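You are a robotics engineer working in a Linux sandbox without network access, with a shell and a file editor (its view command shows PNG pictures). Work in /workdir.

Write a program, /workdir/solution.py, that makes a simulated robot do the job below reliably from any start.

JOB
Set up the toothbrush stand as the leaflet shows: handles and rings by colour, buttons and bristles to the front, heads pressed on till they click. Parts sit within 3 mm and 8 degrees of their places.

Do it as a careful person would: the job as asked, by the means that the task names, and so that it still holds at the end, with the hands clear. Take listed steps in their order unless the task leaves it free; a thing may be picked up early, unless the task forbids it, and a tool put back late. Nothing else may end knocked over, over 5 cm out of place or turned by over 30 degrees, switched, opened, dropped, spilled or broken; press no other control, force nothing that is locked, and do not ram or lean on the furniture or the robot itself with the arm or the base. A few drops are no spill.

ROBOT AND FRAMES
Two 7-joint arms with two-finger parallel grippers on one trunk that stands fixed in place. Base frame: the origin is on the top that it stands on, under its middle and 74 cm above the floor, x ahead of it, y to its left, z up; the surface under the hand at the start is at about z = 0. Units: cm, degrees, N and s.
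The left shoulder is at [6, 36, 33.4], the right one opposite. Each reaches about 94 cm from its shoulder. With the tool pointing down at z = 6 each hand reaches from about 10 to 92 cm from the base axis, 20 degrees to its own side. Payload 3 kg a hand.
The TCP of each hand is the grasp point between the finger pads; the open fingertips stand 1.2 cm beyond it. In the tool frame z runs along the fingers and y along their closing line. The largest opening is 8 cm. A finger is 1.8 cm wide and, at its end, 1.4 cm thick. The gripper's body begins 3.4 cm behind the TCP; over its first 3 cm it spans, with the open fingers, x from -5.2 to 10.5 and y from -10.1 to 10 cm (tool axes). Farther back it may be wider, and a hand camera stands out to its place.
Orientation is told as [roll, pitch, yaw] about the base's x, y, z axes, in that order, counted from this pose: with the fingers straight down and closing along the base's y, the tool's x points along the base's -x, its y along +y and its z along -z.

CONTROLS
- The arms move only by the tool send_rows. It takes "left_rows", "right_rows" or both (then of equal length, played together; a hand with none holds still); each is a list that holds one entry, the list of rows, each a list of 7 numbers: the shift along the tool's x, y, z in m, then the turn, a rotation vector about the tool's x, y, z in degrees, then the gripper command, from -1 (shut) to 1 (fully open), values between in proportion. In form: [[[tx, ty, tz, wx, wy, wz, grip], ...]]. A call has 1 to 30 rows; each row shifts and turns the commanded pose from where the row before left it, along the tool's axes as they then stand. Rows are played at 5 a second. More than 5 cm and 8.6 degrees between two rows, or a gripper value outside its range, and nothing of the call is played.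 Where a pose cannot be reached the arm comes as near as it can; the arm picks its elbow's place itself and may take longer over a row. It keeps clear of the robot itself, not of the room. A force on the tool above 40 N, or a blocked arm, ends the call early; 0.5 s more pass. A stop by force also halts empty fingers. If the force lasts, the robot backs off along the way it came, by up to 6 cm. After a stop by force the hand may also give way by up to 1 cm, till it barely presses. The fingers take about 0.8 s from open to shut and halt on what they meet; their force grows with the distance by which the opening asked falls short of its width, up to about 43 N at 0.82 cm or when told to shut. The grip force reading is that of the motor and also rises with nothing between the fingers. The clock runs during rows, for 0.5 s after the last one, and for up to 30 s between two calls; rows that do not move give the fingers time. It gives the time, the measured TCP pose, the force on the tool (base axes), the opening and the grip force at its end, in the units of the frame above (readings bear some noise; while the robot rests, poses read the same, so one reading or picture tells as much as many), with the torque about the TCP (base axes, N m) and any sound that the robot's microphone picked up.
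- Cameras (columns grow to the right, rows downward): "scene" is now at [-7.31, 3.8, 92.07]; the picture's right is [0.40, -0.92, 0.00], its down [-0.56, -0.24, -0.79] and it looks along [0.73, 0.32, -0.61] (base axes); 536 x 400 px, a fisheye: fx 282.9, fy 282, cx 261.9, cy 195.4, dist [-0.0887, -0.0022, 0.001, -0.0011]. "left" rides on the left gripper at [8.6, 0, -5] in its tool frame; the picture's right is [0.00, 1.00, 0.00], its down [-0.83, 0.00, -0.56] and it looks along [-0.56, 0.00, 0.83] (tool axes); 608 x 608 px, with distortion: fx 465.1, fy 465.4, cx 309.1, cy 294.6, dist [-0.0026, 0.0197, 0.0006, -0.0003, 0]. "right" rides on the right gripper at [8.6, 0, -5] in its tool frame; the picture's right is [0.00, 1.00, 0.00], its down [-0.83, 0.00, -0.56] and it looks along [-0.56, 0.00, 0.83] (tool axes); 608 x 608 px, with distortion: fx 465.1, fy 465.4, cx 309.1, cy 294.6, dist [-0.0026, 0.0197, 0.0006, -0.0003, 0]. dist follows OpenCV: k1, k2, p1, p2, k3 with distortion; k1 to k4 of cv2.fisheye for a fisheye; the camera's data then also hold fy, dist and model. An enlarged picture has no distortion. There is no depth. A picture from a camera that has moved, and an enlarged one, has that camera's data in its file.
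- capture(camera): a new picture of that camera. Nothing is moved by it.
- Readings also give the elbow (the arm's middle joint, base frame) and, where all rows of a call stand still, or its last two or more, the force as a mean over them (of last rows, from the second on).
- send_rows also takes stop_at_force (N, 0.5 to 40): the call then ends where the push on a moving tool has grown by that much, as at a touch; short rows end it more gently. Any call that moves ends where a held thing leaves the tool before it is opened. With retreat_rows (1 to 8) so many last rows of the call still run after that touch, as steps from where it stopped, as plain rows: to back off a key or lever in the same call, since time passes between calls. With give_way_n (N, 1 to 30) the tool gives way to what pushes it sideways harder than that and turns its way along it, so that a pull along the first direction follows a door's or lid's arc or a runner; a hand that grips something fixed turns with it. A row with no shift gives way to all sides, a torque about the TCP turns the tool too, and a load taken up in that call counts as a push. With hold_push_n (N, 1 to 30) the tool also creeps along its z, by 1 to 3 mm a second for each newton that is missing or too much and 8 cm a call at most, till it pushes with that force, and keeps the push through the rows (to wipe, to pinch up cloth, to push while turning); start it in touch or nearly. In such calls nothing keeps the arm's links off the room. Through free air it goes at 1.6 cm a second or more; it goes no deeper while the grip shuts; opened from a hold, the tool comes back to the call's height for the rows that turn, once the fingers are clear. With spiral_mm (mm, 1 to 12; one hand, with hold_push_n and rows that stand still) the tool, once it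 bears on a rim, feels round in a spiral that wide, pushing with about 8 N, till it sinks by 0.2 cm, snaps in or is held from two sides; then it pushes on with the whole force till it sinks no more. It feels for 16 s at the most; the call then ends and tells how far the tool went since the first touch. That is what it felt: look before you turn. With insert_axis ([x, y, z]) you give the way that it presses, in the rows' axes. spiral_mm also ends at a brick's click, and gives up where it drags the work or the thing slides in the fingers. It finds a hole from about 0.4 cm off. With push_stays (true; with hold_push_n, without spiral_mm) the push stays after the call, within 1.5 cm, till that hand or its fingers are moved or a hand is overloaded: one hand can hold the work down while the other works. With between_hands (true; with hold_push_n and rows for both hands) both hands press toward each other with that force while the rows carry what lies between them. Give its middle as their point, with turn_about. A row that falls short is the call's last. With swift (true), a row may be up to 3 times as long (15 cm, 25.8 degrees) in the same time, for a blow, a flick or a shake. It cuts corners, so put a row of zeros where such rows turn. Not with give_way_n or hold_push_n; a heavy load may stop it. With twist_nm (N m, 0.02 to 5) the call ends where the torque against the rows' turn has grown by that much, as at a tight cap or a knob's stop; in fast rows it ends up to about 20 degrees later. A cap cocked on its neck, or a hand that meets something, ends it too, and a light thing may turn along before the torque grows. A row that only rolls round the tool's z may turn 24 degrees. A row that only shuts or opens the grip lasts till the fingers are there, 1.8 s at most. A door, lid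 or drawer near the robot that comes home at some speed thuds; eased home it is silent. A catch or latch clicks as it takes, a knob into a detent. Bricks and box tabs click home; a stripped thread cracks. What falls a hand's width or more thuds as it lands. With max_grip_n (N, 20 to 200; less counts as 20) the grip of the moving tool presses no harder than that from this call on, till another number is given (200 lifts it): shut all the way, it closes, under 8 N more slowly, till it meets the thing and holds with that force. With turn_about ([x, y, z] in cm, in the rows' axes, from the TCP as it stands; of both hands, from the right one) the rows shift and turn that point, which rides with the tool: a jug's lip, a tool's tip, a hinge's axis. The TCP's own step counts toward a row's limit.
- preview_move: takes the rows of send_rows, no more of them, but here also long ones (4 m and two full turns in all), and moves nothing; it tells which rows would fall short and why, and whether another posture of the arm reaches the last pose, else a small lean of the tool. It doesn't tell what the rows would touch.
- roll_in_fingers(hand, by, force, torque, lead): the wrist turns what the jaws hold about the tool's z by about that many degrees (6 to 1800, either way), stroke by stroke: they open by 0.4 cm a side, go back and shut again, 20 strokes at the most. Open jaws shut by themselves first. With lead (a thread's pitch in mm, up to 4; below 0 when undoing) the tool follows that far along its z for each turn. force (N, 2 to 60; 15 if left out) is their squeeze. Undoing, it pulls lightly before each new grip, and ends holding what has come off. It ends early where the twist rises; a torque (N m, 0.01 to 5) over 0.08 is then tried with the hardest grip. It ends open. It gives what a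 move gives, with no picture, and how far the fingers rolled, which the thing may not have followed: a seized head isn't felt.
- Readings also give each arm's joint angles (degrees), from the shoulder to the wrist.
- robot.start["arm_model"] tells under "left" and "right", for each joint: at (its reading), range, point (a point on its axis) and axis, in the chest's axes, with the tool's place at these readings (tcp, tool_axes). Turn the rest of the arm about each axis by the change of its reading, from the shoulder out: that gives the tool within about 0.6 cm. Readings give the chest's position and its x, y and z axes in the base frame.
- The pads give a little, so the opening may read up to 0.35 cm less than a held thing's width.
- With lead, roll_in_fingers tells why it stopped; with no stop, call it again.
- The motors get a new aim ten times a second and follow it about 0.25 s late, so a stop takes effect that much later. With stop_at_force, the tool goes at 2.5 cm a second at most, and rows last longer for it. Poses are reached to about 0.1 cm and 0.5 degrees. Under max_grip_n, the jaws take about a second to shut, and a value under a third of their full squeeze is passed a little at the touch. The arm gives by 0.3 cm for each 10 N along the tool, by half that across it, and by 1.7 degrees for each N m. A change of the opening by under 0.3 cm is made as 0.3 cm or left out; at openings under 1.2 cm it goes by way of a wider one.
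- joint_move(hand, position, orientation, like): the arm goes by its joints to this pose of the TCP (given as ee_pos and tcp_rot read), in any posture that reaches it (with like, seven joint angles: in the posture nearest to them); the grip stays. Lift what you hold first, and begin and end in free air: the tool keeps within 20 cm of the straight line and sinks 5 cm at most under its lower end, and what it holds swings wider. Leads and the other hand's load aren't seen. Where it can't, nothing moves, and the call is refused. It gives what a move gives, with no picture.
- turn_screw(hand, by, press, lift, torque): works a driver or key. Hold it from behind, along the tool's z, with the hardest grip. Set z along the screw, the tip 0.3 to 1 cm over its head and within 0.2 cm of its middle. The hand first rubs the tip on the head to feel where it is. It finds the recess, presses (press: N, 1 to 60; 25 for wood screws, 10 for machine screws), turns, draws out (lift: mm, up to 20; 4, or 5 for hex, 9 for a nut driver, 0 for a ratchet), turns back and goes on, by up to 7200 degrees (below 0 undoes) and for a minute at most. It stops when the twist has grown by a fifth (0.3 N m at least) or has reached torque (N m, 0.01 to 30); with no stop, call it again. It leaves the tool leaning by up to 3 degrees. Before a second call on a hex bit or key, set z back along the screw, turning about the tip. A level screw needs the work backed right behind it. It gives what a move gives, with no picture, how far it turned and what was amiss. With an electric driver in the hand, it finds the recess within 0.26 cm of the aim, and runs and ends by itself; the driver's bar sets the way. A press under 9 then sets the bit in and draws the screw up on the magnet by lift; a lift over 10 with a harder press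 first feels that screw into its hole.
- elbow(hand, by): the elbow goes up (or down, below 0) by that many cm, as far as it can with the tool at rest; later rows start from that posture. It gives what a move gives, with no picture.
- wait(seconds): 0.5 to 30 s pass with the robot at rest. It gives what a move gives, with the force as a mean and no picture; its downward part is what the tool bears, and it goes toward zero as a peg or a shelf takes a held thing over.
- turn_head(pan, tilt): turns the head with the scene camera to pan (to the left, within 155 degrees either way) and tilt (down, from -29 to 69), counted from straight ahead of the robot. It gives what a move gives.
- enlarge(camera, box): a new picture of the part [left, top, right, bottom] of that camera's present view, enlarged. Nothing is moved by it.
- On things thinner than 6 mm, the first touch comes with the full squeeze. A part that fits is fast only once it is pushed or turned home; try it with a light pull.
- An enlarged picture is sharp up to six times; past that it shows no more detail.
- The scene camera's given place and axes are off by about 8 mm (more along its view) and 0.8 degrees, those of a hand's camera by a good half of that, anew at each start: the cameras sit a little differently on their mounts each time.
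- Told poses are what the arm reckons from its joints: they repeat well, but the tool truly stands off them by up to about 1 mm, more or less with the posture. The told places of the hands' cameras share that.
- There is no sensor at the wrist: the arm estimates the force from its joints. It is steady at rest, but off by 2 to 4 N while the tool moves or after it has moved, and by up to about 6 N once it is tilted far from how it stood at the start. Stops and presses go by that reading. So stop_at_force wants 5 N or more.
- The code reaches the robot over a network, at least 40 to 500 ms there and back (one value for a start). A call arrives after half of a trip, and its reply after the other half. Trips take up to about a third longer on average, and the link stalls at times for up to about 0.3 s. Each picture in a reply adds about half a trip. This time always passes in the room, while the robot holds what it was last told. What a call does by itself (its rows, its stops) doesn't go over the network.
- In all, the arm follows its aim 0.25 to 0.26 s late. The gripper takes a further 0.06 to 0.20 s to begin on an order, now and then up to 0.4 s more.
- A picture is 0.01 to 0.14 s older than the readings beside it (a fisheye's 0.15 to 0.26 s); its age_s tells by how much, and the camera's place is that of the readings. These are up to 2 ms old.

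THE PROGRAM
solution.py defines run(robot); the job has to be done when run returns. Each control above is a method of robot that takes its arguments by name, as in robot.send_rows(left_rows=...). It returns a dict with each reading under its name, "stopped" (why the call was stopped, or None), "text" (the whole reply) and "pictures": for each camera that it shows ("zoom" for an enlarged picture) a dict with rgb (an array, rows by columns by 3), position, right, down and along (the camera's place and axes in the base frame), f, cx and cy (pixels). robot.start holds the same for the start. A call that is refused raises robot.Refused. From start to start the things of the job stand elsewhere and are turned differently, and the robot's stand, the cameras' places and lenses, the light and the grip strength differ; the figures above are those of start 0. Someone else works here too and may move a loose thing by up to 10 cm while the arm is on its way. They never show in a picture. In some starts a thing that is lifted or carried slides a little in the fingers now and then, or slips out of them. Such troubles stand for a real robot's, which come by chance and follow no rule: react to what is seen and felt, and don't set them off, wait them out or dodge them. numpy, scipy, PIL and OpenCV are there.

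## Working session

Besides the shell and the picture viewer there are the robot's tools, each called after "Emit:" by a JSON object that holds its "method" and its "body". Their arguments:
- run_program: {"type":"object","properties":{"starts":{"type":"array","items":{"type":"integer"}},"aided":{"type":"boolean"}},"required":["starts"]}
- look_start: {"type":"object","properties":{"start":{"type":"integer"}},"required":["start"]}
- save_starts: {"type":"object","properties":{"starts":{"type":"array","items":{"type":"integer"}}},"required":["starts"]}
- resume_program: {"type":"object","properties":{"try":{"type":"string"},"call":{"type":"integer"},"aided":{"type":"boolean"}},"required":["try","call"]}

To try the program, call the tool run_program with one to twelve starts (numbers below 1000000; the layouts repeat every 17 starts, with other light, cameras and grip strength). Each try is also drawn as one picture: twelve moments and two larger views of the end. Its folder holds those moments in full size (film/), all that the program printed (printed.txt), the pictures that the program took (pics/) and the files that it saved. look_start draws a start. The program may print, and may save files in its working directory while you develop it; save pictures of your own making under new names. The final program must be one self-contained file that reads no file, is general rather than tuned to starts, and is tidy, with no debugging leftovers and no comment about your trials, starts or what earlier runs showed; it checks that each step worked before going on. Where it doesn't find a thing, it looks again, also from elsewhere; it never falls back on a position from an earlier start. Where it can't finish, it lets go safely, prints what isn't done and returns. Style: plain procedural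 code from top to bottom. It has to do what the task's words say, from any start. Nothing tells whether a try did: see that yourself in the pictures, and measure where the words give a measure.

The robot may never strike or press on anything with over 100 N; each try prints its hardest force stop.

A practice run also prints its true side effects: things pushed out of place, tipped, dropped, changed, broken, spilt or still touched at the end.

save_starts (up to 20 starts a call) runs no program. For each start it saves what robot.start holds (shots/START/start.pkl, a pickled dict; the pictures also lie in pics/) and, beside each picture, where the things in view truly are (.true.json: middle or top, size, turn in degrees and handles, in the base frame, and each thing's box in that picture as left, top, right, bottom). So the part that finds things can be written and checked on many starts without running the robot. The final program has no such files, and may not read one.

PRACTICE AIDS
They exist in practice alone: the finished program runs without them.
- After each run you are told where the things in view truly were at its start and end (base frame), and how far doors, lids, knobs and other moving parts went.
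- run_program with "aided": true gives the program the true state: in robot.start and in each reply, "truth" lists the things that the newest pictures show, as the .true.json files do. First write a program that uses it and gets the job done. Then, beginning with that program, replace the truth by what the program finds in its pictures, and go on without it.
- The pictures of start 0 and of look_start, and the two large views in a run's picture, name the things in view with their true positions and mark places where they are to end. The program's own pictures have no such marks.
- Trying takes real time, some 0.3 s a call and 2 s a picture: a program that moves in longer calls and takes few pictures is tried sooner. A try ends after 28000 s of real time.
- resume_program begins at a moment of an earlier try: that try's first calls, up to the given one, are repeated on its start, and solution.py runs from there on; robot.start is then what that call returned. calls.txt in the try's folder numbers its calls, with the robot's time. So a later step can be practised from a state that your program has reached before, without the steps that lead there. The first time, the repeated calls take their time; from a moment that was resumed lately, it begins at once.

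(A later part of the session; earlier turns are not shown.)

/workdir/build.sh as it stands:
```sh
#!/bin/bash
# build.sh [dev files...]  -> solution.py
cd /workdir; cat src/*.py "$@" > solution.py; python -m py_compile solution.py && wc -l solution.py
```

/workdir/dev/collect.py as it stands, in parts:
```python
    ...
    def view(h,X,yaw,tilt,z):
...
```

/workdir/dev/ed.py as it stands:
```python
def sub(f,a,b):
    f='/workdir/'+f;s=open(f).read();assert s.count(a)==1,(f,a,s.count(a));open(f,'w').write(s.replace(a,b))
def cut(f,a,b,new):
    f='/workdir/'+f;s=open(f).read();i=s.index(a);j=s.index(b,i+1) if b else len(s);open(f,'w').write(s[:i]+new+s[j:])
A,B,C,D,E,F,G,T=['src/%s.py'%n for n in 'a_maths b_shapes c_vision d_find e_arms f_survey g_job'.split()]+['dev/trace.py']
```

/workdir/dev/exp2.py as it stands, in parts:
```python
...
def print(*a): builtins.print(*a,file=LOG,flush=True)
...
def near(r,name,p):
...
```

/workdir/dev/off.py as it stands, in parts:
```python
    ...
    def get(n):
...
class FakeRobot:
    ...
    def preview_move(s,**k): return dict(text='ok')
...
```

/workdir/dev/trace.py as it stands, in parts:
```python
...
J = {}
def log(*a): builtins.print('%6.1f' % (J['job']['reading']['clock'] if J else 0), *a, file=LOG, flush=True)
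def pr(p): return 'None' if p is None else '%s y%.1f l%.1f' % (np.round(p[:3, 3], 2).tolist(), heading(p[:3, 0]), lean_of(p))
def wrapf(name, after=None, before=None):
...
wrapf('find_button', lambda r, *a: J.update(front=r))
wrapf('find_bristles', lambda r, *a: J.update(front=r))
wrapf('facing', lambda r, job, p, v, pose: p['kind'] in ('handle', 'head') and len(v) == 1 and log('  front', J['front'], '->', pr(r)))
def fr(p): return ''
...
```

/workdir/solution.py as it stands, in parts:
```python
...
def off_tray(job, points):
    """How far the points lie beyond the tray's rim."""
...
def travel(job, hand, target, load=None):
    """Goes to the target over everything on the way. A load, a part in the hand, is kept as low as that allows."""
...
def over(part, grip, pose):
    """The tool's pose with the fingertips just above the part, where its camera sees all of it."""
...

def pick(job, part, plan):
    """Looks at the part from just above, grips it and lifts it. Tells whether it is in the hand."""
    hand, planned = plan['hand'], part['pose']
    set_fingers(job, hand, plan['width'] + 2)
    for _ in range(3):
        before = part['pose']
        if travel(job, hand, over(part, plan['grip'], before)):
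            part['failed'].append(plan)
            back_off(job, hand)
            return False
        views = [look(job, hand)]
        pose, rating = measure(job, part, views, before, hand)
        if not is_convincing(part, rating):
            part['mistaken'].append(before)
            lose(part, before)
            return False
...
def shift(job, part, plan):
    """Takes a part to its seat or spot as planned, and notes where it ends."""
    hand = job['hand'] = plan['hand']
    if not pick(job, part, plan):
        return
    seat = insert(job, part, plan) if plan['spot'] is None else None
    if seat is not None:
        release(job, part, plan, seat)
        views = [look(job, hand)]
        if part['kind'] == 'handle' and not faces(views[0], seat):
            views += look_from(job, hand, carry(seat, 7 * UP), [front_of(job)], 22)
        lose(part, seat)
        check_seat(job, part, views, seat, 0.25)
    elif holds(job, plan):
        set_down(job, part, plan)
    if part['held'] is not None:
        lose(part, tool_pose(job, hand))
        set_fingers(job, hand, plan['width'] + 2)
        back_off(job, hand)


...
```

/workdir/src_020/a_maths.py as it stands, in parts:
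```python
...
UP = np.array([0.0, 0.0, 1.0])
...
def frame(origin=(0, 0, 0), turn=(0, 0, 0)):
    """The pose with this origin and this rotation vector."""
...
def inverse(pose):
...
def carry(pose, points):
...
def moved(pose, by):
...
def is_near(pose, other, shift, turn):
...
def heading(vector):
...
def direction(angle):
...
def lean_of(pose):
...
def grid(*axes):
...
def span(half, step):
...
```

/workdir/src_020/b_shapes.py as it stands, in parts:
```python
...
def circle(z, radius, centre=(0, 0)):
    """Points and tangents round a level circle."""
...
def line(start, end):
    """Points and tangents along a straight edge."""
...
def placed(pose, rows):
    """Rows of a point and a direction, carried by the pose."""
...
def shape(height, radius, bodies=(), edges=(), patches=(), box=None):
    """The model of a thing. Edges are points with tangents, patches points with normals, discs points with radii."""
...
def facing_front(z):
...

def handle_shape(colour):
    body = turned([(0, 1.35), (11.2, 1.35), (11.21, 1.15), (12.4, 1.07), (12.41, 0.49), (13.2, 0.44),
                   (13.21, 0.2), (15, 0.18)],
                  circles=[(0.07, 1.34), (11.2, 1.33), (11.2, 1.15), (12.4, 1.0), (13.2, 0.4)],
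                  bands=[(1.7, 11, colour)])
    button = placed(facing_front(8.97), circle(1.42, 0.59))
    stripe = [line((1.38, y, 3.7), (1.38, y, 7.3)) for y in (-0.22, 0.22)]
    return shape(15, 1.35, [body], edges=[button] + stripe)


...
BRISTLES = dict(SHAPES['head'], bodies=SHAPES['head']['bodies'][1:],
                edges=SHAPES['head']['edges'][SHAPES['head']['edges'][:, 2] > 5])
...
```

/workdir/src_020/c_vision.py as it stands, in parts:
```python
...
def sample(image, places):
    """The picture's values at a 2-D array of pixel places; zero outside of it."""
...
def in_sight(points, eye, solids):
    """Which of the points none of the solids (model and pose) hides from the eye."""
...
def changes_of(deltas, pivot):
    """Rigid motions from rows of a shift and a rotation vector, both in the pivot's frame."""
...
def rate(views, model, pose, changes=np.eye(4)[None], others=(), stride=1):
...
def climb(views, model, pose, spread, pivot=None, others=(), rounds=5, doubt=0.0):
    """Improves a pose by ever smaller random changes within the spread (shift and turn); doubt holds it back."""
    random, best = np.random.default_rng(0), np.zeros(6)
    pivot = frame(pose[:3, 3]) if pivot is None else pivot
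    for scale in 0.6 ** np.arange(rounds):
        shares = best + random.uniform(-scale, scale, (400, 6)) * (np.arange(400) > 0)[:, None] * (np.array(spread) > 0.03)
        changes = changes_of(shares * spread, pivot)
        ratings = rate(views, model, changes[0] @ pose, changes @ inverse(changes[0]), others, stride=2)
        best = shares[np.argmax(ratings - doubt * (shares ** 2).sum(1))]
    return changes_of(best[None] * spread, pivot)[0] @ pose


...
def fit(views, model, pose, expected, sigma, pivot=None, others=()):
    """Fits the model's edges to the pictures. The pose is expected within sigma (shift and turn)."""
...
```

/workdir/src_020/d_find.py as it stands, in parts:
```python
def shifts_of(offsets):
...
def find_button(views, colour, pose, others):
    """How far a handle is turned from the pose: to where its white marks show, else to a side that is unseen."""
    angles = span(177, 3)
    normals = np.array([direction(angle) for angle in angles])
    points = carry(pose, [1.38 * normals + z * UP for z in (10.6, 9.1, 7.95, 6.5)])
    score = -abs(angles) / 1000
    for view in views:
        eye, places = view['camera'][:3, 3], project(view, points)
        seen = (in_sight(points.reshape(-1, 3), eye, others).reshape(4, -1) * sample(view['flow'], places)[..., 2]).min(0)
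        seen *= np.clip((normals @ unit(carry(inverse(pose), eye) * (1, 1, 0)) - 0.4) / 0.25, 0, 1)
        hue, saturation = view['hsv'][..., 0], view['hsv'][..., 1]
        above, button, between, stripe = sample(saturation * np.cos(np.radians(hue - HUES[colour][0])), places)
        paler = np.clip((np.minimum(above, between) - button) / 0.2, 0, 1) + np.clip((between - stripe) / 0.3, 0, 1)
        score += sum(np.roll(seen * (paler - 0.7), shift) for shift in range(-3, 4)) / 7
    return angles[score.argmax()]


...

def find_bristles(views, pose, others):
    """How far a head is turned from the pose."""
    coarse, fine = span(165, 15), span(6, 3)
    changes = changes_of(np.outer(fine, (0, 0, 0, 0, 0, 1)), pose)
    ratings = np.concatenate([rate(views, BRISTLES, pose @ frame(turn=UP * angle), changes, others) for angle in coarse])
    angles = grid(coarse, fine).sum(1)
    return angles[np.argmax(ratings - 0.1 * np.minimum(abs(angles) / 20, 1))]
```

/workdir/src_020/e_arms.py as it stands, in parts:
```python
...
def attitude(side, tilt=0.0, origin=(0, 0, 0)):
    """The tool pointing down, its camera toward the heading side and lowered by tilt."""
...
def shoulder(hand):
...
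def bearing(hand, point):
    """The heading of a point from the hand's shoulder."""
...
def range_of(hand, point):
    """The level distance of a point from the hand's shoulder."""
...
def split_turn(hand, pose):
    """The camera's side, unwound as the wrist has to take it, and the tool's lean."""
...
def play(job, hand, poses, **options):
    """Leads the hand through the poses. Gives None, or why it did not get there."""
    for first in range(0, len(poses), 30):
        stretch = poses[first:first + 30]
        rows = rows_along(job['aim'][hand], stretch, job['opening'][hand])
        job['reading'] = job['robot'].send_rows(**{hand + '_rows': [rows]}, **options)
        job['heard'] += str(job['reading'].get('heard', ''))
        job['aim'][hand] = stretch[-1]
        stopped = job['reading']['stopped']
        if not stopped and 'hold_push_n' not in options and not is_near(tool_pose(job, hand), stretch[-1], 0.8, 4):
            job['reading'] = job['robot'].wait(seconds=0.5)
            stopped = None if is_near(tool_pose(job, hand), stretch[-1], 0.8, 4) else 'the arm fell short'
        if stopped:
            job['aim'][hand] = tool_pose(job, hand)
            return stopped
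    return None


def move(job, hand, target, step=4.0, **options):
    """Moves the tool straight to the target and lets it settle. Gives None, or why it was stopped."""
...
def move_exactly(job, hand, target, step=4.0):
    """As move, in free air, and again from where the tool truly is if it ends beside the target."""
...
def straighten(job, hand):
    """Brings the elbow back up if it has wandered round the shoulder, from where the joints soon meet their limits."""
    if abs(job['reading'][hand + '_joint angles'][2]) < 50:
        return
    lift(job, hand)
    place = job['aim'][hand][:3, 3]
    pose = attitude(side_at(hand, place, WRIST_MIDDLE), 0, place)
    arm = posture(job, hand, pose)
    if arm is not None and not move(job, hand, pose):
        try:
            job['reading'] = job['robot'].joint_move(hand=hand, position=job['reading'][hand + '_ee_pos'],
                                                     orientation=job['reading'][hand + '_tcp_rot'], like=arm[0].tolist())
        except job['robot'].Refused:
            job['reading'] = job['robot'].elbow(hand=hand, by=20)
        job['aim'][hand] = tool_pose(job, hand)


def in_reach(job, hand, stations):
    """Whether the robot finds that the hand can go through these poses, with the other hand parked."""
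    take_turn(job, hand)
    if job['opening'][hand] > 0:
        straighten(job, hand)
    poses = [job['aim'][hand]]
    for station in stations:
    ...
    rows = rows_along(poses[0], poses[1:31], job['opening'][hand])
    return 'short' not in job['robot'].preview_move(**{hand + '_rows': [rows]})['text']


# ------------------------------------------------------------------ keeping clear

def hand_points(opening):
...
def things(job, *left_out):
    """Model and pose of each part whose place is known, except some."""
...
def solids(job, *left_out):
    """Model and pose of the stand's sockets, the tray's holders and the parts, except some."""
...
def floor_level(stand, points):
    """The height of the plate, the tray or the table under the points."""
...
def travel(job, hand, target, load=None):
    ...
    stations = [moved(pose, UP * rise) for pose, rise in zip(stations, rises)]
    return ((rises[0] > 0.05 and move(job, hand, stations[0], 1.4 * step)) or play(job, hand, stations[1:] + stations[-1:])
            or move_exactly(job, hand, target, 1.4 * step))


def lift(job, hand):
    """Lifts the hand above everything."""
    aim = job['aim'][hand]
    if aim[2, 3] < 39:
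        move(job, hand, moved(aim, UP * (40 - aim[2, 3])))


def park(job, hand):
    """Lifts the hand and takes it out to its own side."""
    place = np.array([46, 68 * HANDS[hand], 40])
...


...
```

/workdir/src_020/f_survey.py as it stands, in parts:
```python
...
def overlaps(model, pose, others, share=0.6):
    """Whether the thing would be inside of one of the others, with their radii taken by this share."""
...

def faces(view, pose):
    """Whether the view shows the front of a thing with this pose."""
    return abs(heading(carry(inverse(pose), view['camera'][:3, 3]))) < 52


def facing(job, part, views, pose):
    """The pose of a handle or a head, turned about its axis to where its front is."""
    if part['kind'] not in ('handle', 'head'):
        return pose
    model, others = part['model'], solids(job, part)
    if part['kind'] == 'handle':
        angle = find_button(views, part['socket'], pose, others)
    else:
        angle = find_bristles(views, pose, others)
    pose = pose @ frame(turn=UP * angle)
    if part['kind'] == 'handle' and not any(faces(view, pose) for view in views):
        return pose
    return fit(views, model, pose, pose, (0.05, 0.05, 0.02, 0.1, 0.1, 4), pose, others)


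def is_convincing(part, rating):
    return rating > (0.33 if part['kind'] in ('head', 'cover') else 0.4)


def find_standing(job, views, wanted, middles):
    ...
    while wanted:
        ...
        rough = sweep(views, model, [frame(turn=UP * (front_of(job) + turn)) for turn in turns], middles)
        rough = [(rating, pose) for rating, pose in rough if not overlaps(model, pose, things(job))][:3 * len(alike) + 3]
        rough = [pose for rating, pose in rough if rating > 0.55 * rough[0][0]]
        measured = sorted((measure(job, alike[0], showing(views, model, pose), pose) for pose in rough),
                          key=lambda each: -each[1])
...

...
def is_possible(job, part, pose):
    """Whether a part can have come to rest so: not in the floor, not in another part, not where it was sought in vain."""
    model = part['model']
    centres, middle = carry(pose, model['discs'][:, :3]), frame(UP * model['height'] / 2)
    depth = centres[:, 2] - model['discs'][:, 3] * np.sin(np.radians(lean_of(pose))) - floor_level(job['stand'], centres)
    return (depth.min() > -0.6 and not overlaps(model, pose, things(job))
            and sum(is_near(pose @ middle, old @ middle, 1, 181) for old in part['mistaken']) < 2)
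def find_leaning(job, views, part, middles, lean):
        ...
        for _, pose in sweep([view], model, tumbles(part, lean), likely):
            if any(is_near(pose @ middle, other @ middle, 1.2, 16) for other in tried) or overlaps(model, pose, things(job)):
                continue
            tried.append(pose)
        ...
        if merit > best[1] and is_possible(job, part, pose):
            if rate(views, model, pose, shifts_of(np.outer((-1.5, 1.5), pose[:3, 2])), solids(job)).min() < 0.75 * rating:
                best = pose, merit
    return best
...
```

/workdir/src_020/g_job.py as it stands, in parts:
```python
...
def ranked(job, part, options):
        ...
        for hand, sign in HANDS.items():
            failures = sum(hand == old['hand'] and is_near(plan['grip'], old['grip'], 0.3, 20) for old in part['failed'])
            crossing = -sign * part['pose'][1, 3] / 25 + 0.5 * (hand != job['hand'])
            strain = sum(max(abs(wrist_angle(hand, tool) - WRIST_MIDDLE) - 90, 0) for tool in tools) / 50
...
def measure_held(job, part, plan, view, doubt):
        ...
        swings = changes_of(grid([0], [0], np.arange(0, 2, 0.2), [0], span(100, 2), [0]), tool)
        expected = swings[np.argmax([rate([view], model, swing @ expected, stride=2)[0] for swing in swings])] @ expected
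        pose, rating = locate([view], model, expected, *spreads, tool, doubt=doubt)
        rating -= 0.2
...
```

```bash
cd /workdir && cat > /tmp/e.py <<'E'
exec(open('/workdir/dev/ed.py').read())
cut(F,'def faces(','def is_convincing','''def faces(view, pose):
    """Whether the view shows the front of a thing with this pose squarely enough to measure its turn."""
    return abs(heading(carry(inverse(pose), view['camera'][:3, 3]))) < 40


def facing(job, part, views, pose):
    """The pose of a handle or a head, turned about its axis to where its front is."""
    others = solids(job, part)
    if part['kind'] == 'head':
        pose = best_turn(views, BRISTLES, pose, span(165, 15), span(6, 3), others, 0.1)
    elif part['kind'] == 'handle':
        rough = pose @ frame(turn=UP * find_button(views, part['socket'], pose, others))
        if not any(faces(view, rough) for view in views):
            return pose if is_near(rough, pose, 1, 20) else rough
        pose = best_turn(views, HANDLE_FRONT, rough, [0], span(21, 1.5), others)
    else:
        return pose
    return fit(views, part['model'], pose, pose, (0.05, 0.05, 0.02, 0.1, 0.1, 4), pose, others)


''')
cut(D,'def find_bristles',None,'''def best_turn(views, model, pose, coarse, fine, others, doubt=0.0):
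    """The pose turned about its axis by the sum of a coarse and a fine angle that fits best; doubt holds it back."""
    changes = changes_of(np.outer(fine, (0, 0, 0, 0, 0, 1)), pose)
    ratings = np.concatenate([rate(views, model, pose @ frame(turn=UP * angle), changes, others) for angle in coarse])
    angles = grid(coarse, fine).sum(1)
    return pose @ frame(turn=UP * angles[np.argmax(ratings - doubt * np.minimum(abs(angles) / 20, 1))])


''')
sub(B,'''    button = placed(facing_front(8.97), circle(1.42, 0.59))
    stripe = [line((1.38, y, 3.7), (1.38, y, 7.3)) for y in (-0.22, 0.22)]
    return shape(15, 1.35, [body], edges=[button] + stripe)
''','''    return shape(15, 1.35, [body], edges=[HANDLE_FRONT['edges']])
''')
sub(B,'''def handle_shape(colour):''','''# The button of a handle and the stripe under it.
HANDLE_FRONT = shape(15, 1.35, edges=[placed(facing_front(8.97), circle(1.42, 0.59)),
                                      *(line((1.38, y, 3.7), (1.38, y, 7.3)) for y in (-0.22, 0.22))])


def handle_shape(colour):''')
sub(E,'''        job['reading'] = job['robot'].send_rows(**{hand + '_rows': [rows]}, **options)
''','''        try:
            job['reading'] = job['robot'].send_rows(**{hand + '_rows': [rows]}, **options)
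        except job['robot'].Refused as refusal:
            return f'refused: {refusal}'
''')
sub(E,'''    return 'short' not in job['robot'].preview_move(**{hand + '_rows': [rows]})['text']
''','''    try:
        return 'short' not in job['robot'].preview_move(**{hand + '_rows': [rows]})['text']
    except job['robot'].Refused:
        return False
''')
cut(E,'def lift(','def park(','''def lift(job, hand):
    """Lifts the hand above everything; an arm at full stretch gets there with the tool upright and drawn in."""
    aim = job['aim'][hand]
    if aim[2, 3] < 39 and move(job, hand, moved(aim, UP * (40 - aim[2, 3]))) and job['aim'][hand][2, 3] > 24:
        place = shoulder(hand) + min(range_of(hand, aim[:3, 3]), 62) * direction(bearing(hand, aim[:3, 3])) + 40 * UP
        move(job, hand, attitude(split_turn(hand, aim)[0], 0, place))


''')
sub(T,"wrapf('find_bristles', lambda r, *a: J.update(front=r))\n","J0 = None\n")
sub(T,"log('  front', J['front'], '->', pr(r))","log('  front', J.get('front'), '->', pr(r))")
E
python /tmp/e.py && ./build.sh && python dev/thandle.py; grep -n "fell short\|ROOM\|Force\|force" runs/020_start252/log.txt | head -20
```

```text
1805 solution.py
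0 20 27 median 0.2 sd 0.4  >4: 0 of 135  max 0.9
20 38 114 median 0.8 sd 0.4  >4: 0 of 570  max 1.6
38 50 11 median 1.4 sd 6.9  >4: 32 of 55  max 14.0
50 70 5 median 6.0 sd 8.9  >4: 20 of 25  max 15.0
70 181 4 median 3.0 sd 13.3  >4: 16 of 20  max 16.0
018_start202 58 blue handle 46 [-14.  -6.   0.   6.  14.]
018_start202 61 blue handle 48 [-14.  -6.   0.   6.  14.]
020_start239 53 green handle -46 [-14.  -6.  -0.   6.  14.]
020_start239 61 blue handle -45 [-14.  -6.  -0.   6.  14.]
020_start240 70 blue handle -45 [-14.  -6.  -0.   6.  14.]
020_start240 73 blue handle -47 [-14.  -6.  -0.   6.  -7.]
020_start252 105 blue handle 43 [-14.  -6.   0.   6.  14.]
020_start252 108 blue handle 45 [-14.  -6.   0.   6.  14.]
11: 150.9     mv l [53.53, 22.93, 7.98] err [0.01, 0.0, 0.01] F [0.8, -1.6, 1.0] w 7.6 [21, 18, -5, 138, 4, 23, -153] ['stop_at_force']  
27: 223.5   ROOM green handle 11s
30: 238.1     mv r [23.41, -7.11, 12.66] err [-0.07, -0.04, -0.03] F [-0.7, -0.5, 0.8] w 4.7 [24, -9, 34, 162, 35, 35, -139] ['stop_at_force']  
39: 254.6   ROOM red handle 12s
46: 288.4   ROOM red handle 11s
49: 325.6     mv r [18.53, -12.06, 12.71] err [-0.02, -0.05, -0.04] F [-0.3, -0.5, 0.0] w 4.72 [23, -15, 37, 166, 32, 49, -166] ['stop_at_force']  
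58: 354.5     mv r [27.98, -8.47, 3.77] err [0.02, 0.11, 0.04] F [1.0, -1.7, 2.6] w 7.62 [10, 18, 38, 154, 104, 15, -165] ['stop_at_force']  
79: 435.9     mv r [28.0, -8.49, 4.78] err [-0.05, 0.05, 0.05] F [-0.1, -1.2, 0.0] w 7.6 [8, 16, 30, 157, 102, 35, -170] ['stop_at_force']  
84: 452.7     mv r [52.16, 20.37, 7.61] err [-0.03, 0.12, 0.85] F [0.0, 0.5, 2.0] w 5.46 [56, 48, 4, 90, -78, 51, -54] ['stop_at_force'] stopped in row 15 (right hand): the force on the tool changed by as much as was asked; the 
88: 482.6     mv l [53.18, 20.3, 8.01] err [0.01, -0.04, -0.05] F [0.2, -1.1, -0.5] w 7.6 [-4, 20, 21, 137, -18, 25, 16] ['stop_at_force']  
93: 498.2     mv l [31.1, -0.65, 9.3] err [-0.03, 0.05, 0.05] F [-0.5, -1.2, 1.5] w 5.48 [-4, 20, 54, 146, -38, 27, -112] ['stop_at_force']  
100: 530.6     mv l [61.29, 30.7, 7.98] err [-0.06, 0.02, 0.02] F [-2.7, -2.1, -1.4] w 7.69 [16, 26, -10, 126, 8, 29, -180] ['stop_at_force']  
118: 604.6     mv l [50.15, 11.78, 10.79] err [-0.02, 0.02, -0.04] F [-1.4, -0.4, -1.0] w 7.6 [15, 16, 12, 137, -7, 28, -130] ['stop_at_force']  
123: 616.1     mv l [36.51, 4.64, 9.3] err [-0.02, 0.07, 0.06] F [-1.4, -2.1, 0.1] w 5.56 [23, 11, 21, 149, -10, 21, -127] ['stop_at_force'] stopped in row 7 (left hand): the force on the tool changed by as much as was asked; the c 
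129: 631.3     mv l [47.83, -9.61, 4.76] err [0.05, 0.07, -0.02] F [1.2, -0.8, -1.5] w 3.57 [35, 38, 12, 110, -14, 33, -78] ['stop_at_force']  
134: 643.9     mv l [46.25, 14.43, 6.11] err [0.05, 0.06, 0.04] F [-0.9, -2.5, 1.6] w 1.6 [16, 18, 10, 144, -11, 19, -98] ['stop_at_force']  
140: 662.7     mv l [75.5, 16.58, 11.9] err [-0.05, 0.16, -0.1] F [0.6, 0.4, -0.6] w 5.61 [7, 46, 11, 84, -10, 52, -144] ['stop_at_force']  
145: 676.8     mv l [41.6, 9.71, 13.14] err [0.03, -0.02, 0.05] F [0.3, -1.6, 2.2] w 3.53 [12, 5, 23, 148, -5, 29, -125] ['stop_at_force']  
151: 706.7     mv r [55.7, -1.83, 6.18] err [0.02, 0.05, 0.1] F [-0.7, -2.1, 0.5] w 5.17 [29, 34, 5, 115, -5, 32, -127] ['stop_at_force']  
156: 718.1     mv r [51.11, 10.5, 7.57] err [0.02, 0.06, 0.1] F [-0.1, -0.5, 1.4] w 3.17 [39, 38, 7, 104, -6, 38, -115] ['stop_at_force']  
```

```bash
cd /workdir && for r in 020_start238 020_start252 019_start231; do echo "### $r"; grep -n "above 40\|N on the\|over 40\|blocked" runs/$r/log.txt | cut -c1-260 | head -5; done; grep -n "short" runs/020_*/log.txt | cut -c1-260 | head -20
```

```text
### 020_start238
### 020_start252
### 019_start231
runs/020_start238/log.txt:221: 784.4     mv l [52.85, -18.77, 40.0] err [-0.28, 0.14, -19.01] F [1.1, 1.7, 1.4] w 3.19 [47, 68, 13, 27, -16, 108, -36] [] the arm fell short 
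runs/020_start240/log.txt:488:2181.0     mv r [21.83, 18.66, 40.0] err [-0.01, -0.02, -10.76] F [-0.9, -0.2, 0.2] w 7.96 [54, 6, 21, 117, -3, 57, 50] [] the arm fell short 
```

```bash
cd /workdir && sed -n 205,228p runs/020_start238/log.txt | cut -c1-250; echo; sed -n 482,492p runs/020_start240/log.txt | cut -c1-250; grep -n "stopped" runs/020_start252/log.txt | grep -v "changed by" | cut -c1-280; grep -n "stopped" runs/019_start231/log.txt | grep -v "changed by" | cut -c1-280
```

```text
 725.7   fallen? red head 90 [43.94, -23.59, 3.09] y-172.1 l106.3 0.19 58s 
 725.7   fallen? red head 180 [43.68, -12.49, 0.95] y145.1 l9.2 0.13 28s 
 725.7   fallen? red head 60 [52.32, -3.32, 3.81] y66.4 l64.9 0.20 42s 
 725.7   fallen? red head 25 [50.73, -15.16, 1.18] y150.0 l24.5 0.41 41s  | T [0.1, -0.1, 0.0] y84.0 l22
 725.7   SEARCH red head [50.77, -15.13, 1.12] y3.4 l22.4 199s
 725.7 == red head AGAIN
 761.6   plan ('left', 'side', 90, 'tilt', 0, 'at', [0.0, 0.0, 3.9], ('turn', 0)) 2.7s
 772.0   look#87 [50.83, -15.16, 1.26] y3.5 l22.3 0.69 | T [0.0, -0.0, -0.0] y84.0 l22
 772.0   front 0.0 -> [50.83, -15.16, 1.26] y3.1 l22.3
 776.4     mv l [51.55, -16.45, 4.87] err [-0.04, -0.07, 0.25] F [0.3, 0.2, 3.6] w 3.16 [40, 65, 19, 58, -21, 82, -30] ['stop_at_force']  
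 776.4   pre#88 [0.03, 0.01, 0.02] 0.71
 778.3     mv l [51.55, -16.45, 4.87] err [0.1, 0.4, 0.26] F [0.5, 7.9, 8.5] w 0.0 [39, 64, 19, 59, -21, 82, -30] []  
 780.3     mv l [51.55, -16.45, 4.87] err [0.13, 0.35, 0.29] F [-0.5, 0.1, 3.4] w 3.19 [39, 64, 19, 59, -21, 82, -30] []  
 782.0   LOSE red head 0.71
 782.0   pick False w 3.19
 782.0 == red head AGAIN
 784.4     mv l [52.85, -18.77, 40.0] err [-0.28, 0.14, -19.01] F [1.1, 1.7, 1.4] w 3.19 [47, 68, 13, 27, -16, 108, -36] [] the arm fell short 
 809.1   recheck #91 3 views
 809.1   check#91 False [0.06, -0.04, 0.0] yaw -0.0 lean 0.2 0.10
 809.1   fallen? red head 0 [45.21, -10.47, 3.06] y5.2 l1.1 0.20 26s 
 809.1   fallen? red head 90 [51.91, -12.95, 1.58] y38.2 l90.4 0.46 53s  | T [0.1, -0.0, 0.0] y-117.0 l91
 809.1   fallen? red head 180 [50.32, -12.78, 1.89] y-33.1 l2.6 0.19 29s 
 809.1   fallen? red head 60 [52.05, -12.99, 1.49] y105.2 l79.9 0.41 41s  | T [0.2, 0.2, -0.5] y-117.0 l91 <<<
 809.1   fallen? red head 25 [53.86, -13.94, 1.36] y-0.2 l22.5 0.21 42s  | T [2.4, -0.7, -2.9] y-117.0 l91 <<<

2148.1   check#169 False [0.0, 0.0, 0.0] yaw -0.0 lean 0.2 0.00 | T [1.5, -3.1, -11.2] y105.0 l0 <<<
2148.1   fallen? blue cover 0 [21.46, 15.89, 0.58] y1.8 l20.0 0.13 13s  | T [27.3, -15.1, 2.0] y105.0 l0 <<<
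2148.1   fallen? blue cover 90 [38.23, 11.74, 1.8] y105.5 l92.5 0.10 37s  | T [17.0, -11.9, 5.7] y105.0 l0 <<<
2148.1   fallen? blue cover 180 [21.3, 15.96, 0.11] y179.5 l20.1 0.13 11s  | T [27.4, -15.2, 2.5] y105.0 l0 <<<
2148.1   fallen? blue cover 60 [31.73, 7.64, 0.87] y-93.2 l48.0 0.11 22s  | T [19.8, -11.2, 3.1] y105.0 l0 <<<
2148.1   fallen? blue cover 25 [25.98, 7.02, 0.71] y-143.5 l26.3 0.18 18s  | T [22.8, -8.8, 2.1] y105.0 l0 <<<
2181.0     mv r [21.83, 18.66, 40.0] err [-0.01, -0.02, -10.76] F [-0.9, -0.2, 0.2] w 7.96 [54, 6, 21, 117, -3, 57, 50] [] the arm fell short 
2208.8   recheck #172 3 views
2208.8   check#172 False [0.0, 0.0, 0.0] yaw -0.0 lean 0.2 0.00 | T [1.5, -3.1, -11.2] y105.0 l0 <<<
2208.8   fallen? blue cover 0 [62.23, 35.23, 1.3] y-0.3 l1.0 0.14 12s  | T [-4.8, -15.4, -3.9] y131.0 l90 <<<
2208.8   fallen? blue cover 90 [32.16, 31.43, 1.06] y154.4 l87.6 0.06 37s  | T [25.4, -6.6, 1.1] y131.0 l90 <<<
219: 964.9     mv l [40.6, 27.98, 10.08] err [4.98, 8.7, 0.57] F [-0.8, -0.5, 0.7] w 4.83 [-3, 3, 1, 158, -19, 17, -103] [] stopped in row 13 (left hand): the force on the tool passed its limit at 56 N (the reading 
63: 325.1     mv l [42.53, 16.15, 13.2] err [0.05, 0.01, 0.06] F [3.7, 2.2, -0.5] w 3.51 [-11, 1, 39, 153, -1, 26, -121] ['stop_at_force'] stopped in row 9 (left hand): the force on the tool passed its limit at 40 N (the readings 
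```

```bash
cd /workdir && sed -n 207,224p runs/020_start252/log.txt | cut -c1-330; echo; sed -n 56,66p runs/019_start231/log.txt | cut -c1-330; grep -n "limit at" runs/020_start238/log.txt | cut -c1-300; ls runs/020_start252 | head -20
```

```text
 926.2   front 0 -> [45.44, -11.9, 0.86] y-9.9 l0.2
 931.2     mv r [45.41, -11.88, 12.71] err [-0.06, 0.08, -0.09] F [0.5, -1.1, -0.9] w 4.7 [29, 8, 2, 145, -1, 28, -138] ['stop_at_force']  
 931.2   pre#77 [-0.03, 0.02, 0.01] 0.75
 935.3   pick True w 2.6
 938.5   held#78 [0.01, -0.07, -0.05] [-0.5, 0.2, 0.0] 0.80 w 2.6  | T [-0.0, 0.0, 0.0] y45.0 l0
 938.5   seat [35.2, -5.39, 2.25] y-45.0 l0.0 
 943.0     mv r [35.14, -5.43, 14.0] err [-0.02, 0.11, 0.01] F [0.5, -0.9, 1.9] w 2.6 [35, 0, 11, 152, 0, 27, -89] ['stop_at_force']  
 946.8   LOSE red handle 0.80
 946.8   front 0 -> [35.1, -5.32, 2.25] y-45.1 l0.1
 946.8   check#79 True [-0.09, 0.07, 0.01] yaw -0.2 lean 0.1 0.74 | T [-0.0, 0.0, 0.0] y45.0 l0
 946.8 == green handle 
 960.0   plan ('left', 'side', -56, 'tilt', 82, 'at', [0.1, -0.15, 8.0], ('spot', '[50.81, 3.48, 2.26] y167.3 l90.0')) 5.8s
 964.9     mv l [40.6, 27.98, 10.08] err [4.98, 8.7, 0.57] F [-0.8, -0.5, 0.7] w 4.83 [-3, 3, 1, 158, -19, 17, -103] [] stopped in row 13 (left hand): the force on the tool passed its limit at 56 N (the reading 
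 966.5   pick False w 4.83
 966.5 == green handle AGAIN
 966.5   plan ('left', 'side', -56, 'tilt', 82, 'at', [0.07, -0.11, 5.0], ('spot', '[43.81, -13.1, 2.26] y-45.5 l90.0')) 8.5s
 980.2   look#80 [46.41, 33.34, 1.17] y132.8 l89.2 0.74 | T [2.7, 2.7, 0.1] y-47.0 l90 <<<
 984.1     mv l [42.77, 29.91, 1.37] err [-0.03, 0.04, 3.91] F [-1.1, 0.5, -0.9] w 4.83 [2, 12, 0, 158, -47, 7, -88] ['stop_at_force'] stopped in row 3 (left hand): the force on the tool changed by as much as was asked; the c 

 282.5   plan ('left', 'side', 30, 'tilt', 0, 'at', [0.0, 0.0, 10.9], ('turn', 0)) 2.8s
 306.0   look#35 [58.64, 35.44, 0.97] y-0.7 l0.1 0.82 | T [-0.0, -0.0, -0.1] y88.0 l0
 310.8     mv l [58.62, 35.45, 11.87] err [0.06, 0.03, -0.02] F [3.4, -0.7, 2.4] w 5.6 [-23, 18, 23, 132, -13, 32, -141] ['stop_at_force']  
 310.8   pre#36 [0.01, -0.01, 0.0] 0.82
 314.9   pick True w 3.51
 320.9   held#37 [0.02, -0.01, -0.0] [-0.4, -0.1, 0.0] 0.82 w 3.51  | T [-0.1, -0.0, -0.1] y88.0 l0
 320.9   seat [42.54, 16.17, 2.36] y0.0 l0.0 
 325.1     mv l [42.53, 16.15, 13.2] err [0.05, 0.01, 0.06] F [3.7, 2.2, -0.5] w 3.51 [-11, 1, 39, 153, -1, 26, -121] ['stop_at_force'] stopped in row 9 (left hand): the force on the tool passed its limit at 40 N (the readings 
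 328.5   LOSE pump 0.82
 328.5   check#38 True [0.01, -0.01, 0.04] yaw -0.0 lean 0.2 0.80 | T [-0.0, -0.1, -0.1] y88.0 l0
 328.5 == pot 
calls.txt
film
film.png
log.txt
looks.pkl
pics
printed.txt
solution.py
```

```bash
cd /workdir && cat > /tmp/e.py <<'E'
exec(open('/workdir/dev/ed.py').read())
sub(E," and job['aim'][hand][2, 3] > 24:",":")
sub(F,'''def faces(view, pose):
    """Whether the view shows the front of a thing with this pose squarely enough to measure its turn."""
    return abs(heading(carry(inverse(pose), view['camera'][:3, 3]))) < 40
''','''def obliqueness(view, pose):
    """How far the view is from facing the front of a thing with this pose."""
    return abs(heading(carry(inverse(pose), view['camera'][:3, 3])))
''')
sub(F,"if not any(faces(view, rough) for view in views):","if all(obliqueness(view, rough) > 50 for view in views):")
sub(G,"and not faces(views[0], seat):","and obliqueness(views[0], seat) > 38:")
sub(G,'''        if travel(job, hand, over(part, plan['grip'], before)):
''','''        if approach(job, hand, over(part, plan['grip'], before), off_tray(job, before[:3, 3]) > -2):
''')
sub(G,'''def pick(job, part, plan):''','''def approach(job, hand, target, by_feel):
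    """Goes to the target; by feel, from high above it, where unknown things may stand near."""
    if not by_feel:
        return travel(job, hand, target)
    return (travel(job, hand, moved(target, UP * max(28 - target[2, 3], 0)))
            or move(job, hand, target, 0.5, stop_at_force=8))


def pick(job, part, plan):''')
E
python /tmp/e.py && ./build.sh && python dev/thandle.py; awk 'length>120{print FILENAME": "FNR": "length}' src/*.py; python -m pyflakes solution.py 2>&1 | head; python - <<'E'
import re,ast
s=open('/workdir/solution.py').read();t=ast.parse(s)
for n in t.body:
    names=[n.name] if isinstance(n,ast.FunctionDef) else [x.id for x in getattr(n,'targets',[]) if isinstance(x,ast.Name)]
    for k in names:
        if len(re.findall(r'\b'+k+r'\b',s))<2: print('unused',k)
for n in ast.walk(t):
    if isinstance(n,ast.FunctionDef):
        used={x.id for x in ast.walk(n) if isinstance(x,ast.Name) and isinstance(x.ctx,ast.Load)}
        for a in [a.arg for a in n.args.args]+[x.id for x in ast.walk(n) if isinstance(x,ast.Name) and isinstance(x.ctx,ast.Store)]:
            if a not in used and a!='_': print('unused local',n.name,a)
E
```

```text
1813 solution.py
0 20 27 median 0.2 sd 0.4  >4: 0 of 135  max 0.9
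20 38 114 median 0.8 sd 0.4  >4: 0 of 570  max 1.6
38 50 11 median 1.6 sd 0.5  >4: 0 of 55  max 2.4
50 70 5 median 2.0 sd 1.6  >4: 10 of 25  max 13.4
70 181 4 median 3.0 sd 13.3  >4: 16 of 20  max 16.0
src/c_vision.py: 210: 123
src/d_find.py: 120: 122
src/e_arms.py: 175: 121
src/e_arms.py: 293: 123
src/f_survey.py: 128: 121
src/f_survey.py: 207: 122
src/f_survey.py: 210: 121
src/f_survey.py: 225: 125
src/f_survey.py: 242: 122
src/g_job.py: 41: 121
src/g_job.py: 247: 121
python3.13: No module named pyflakes
unused run
```

```bash
cd /workdir && cat > /tmp/e.py <<'E'
exec(open('/workdir/dev/ed.py').read())
sub(C,'''    random, best = np.random.default_rng(0), np.zeros(6)
''','''    random, best = np.random.default_rng(0), np.zeros(6)
    varied = (np.arange(400) > 0)[:, None] * (np.array(spread) > 0.03)
''')
sub(C,"(400, 6)) * (np.arange(400) > 0)[:, None] * (np.array(spread) > 0.03)","varied.shape) * varied")
sub(D,'''        seen = (in_sight(points.reshape(-1, 3), eye, others).reshape(4, -1) * sample(view['flow'], places)[..., 2]).min(0)
''','''        unhidden = in_sight(points.reshape(-1, 3), eye, others).reshape(4, -1)
        seen = (unhidden * sample(view['flow'], places)[..., 2]).min(0)
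''')
sub(E,'''        try:
            job['reading'] = job['robot'].joint_move(hand=hand, position=job['reading'][hand + '_ee_pos'],
                                                     orientation=job['reading'][hand + '_tcp_rot'], like=arm[0].tolist())
        except job['robot'].Refused:
            job['reading'] = job['robot'].elbow(hand=hand, by=20)
''','''        robot, reading = job['robot'], job['reading']
        try:
            job['reading'] = robot.joint_move(hand=hand, position=reading[hand + '_ee_pos'],
                                              orientation=reading[hand + '_tcp_rot'], like=arm[0].tolist())
        except robot.Refused:
            job['reading'] = robot.elbow(hand=hand, by=20)
''')
sub(E,'''    return ((rises[0] > 0.05 and move(job, hand, stations[0], 1.4 * step)) or play(job, hand, stations[1:] + stations[-1:])
            or move_exactly(job, hand, target, 1.4 * step))
''','''    stopped = move(job, hand, stations[0], 1.4 * step) if rises[0] > 0.05 else None
    return stopped or play(job, hand, stations[1:] + stations[-1:]) or move_exactly(job, hand, target, 1.4 * step)
''')
sub(F,'''        rough = [(rating, pose) for rating, pose in rough if not overlaps(model, pose, things(job))][:3 * len(alike) + 3]
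        rough = [pose for rating, pose in rough if rating > 0.55 * rough[0][0]]
''','''        rough = [(rating, pose) for rating, pose in rough if not overlaps(model, pose, things(job))]
        rough = [pose for rating, pose in rough[:3 * len(alike) + 3] if rating > 0.55 * rough[0][0]]
''')
sub(F,'''Whether a part can have come to rest so: not in the floor, not in another part, not where it was sought in vain.''','''Whether a part can rest so: not in the floor, not in another part, not where it was sought in vain.''')
sub(F,'''    depth = centres[:, 2] - model['discs'][:, 3] * np.sin(np.radians(lean_of(pose))) - floor_level(job['stand'], centres)
    return (depth.min() > -0.6 and not''','''    lowest = centres[:, 2] - model['discs'][:, 3] * np.sin(np.radians(lean_of(pose)))
    return ((lowest - floor_level(job['stand'], centres)).min() > -0.6 and not''')
sub(F,'''            if any(is_near(pose @ middle, other @ middle, 1.2, 16) for other in tried) or overlaps(model, pose, things(job)):
''','''            repeated = any(is_near(pose @ middle, other @ middle, 1.2, 16) for other in tried)
            if repeated or overlaps(model, pose, things(job)):
''')
sub(F,'''            if rate(views, model, pose, shifts_of(np.outer((-1.5, 1.5), pose[:3, 2])), solids(job)).min() < 0.75 * rating:
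''','''            lengthwise = shifts_of(np.outer((-1.5, 1.5), pose[:3, 2]))
            if rate(views, model, pose, lengthwise, solids(job)).min() < 0.75 * rating:
''')
sub(G,'''            failures = sum(hand == old['hand'] and is_near(plan['grip'], old['grip'], 0.3, 20) for old in part['failed'])
''','''            failures = sum(is_near(plan['grip'], old['grip'], 0.3, 20) for old in part['failed'] if old['hand'] == hand)
''')
sub(G,'''        expected = swings[np.argmax([rate([view], model, swing @ expected, stride=2)[0] for swing in swings])] @ expected
''','''        expected = max(swings @ expected, key=lambda swung: rate([view], model, swung, stride=2)[0])
''')
E
python /tmp/e.py && ./build.sh; awk 'length>120{print FILENAME": "FNR": "length}' src/*.py; tail -c 200 src/d_find.py | cat -A | tail -4; ./build.sh dev/trace.py
```

```text
1818 solution.py
    angles = grid(coarse, fine).sum(1)$
    return pose @ frame(turn=UP * angles[np.argmax(ratings - doubt * np.minimum(abs(angles) / 20, 1))])$
$
$
1900 solution.py
```

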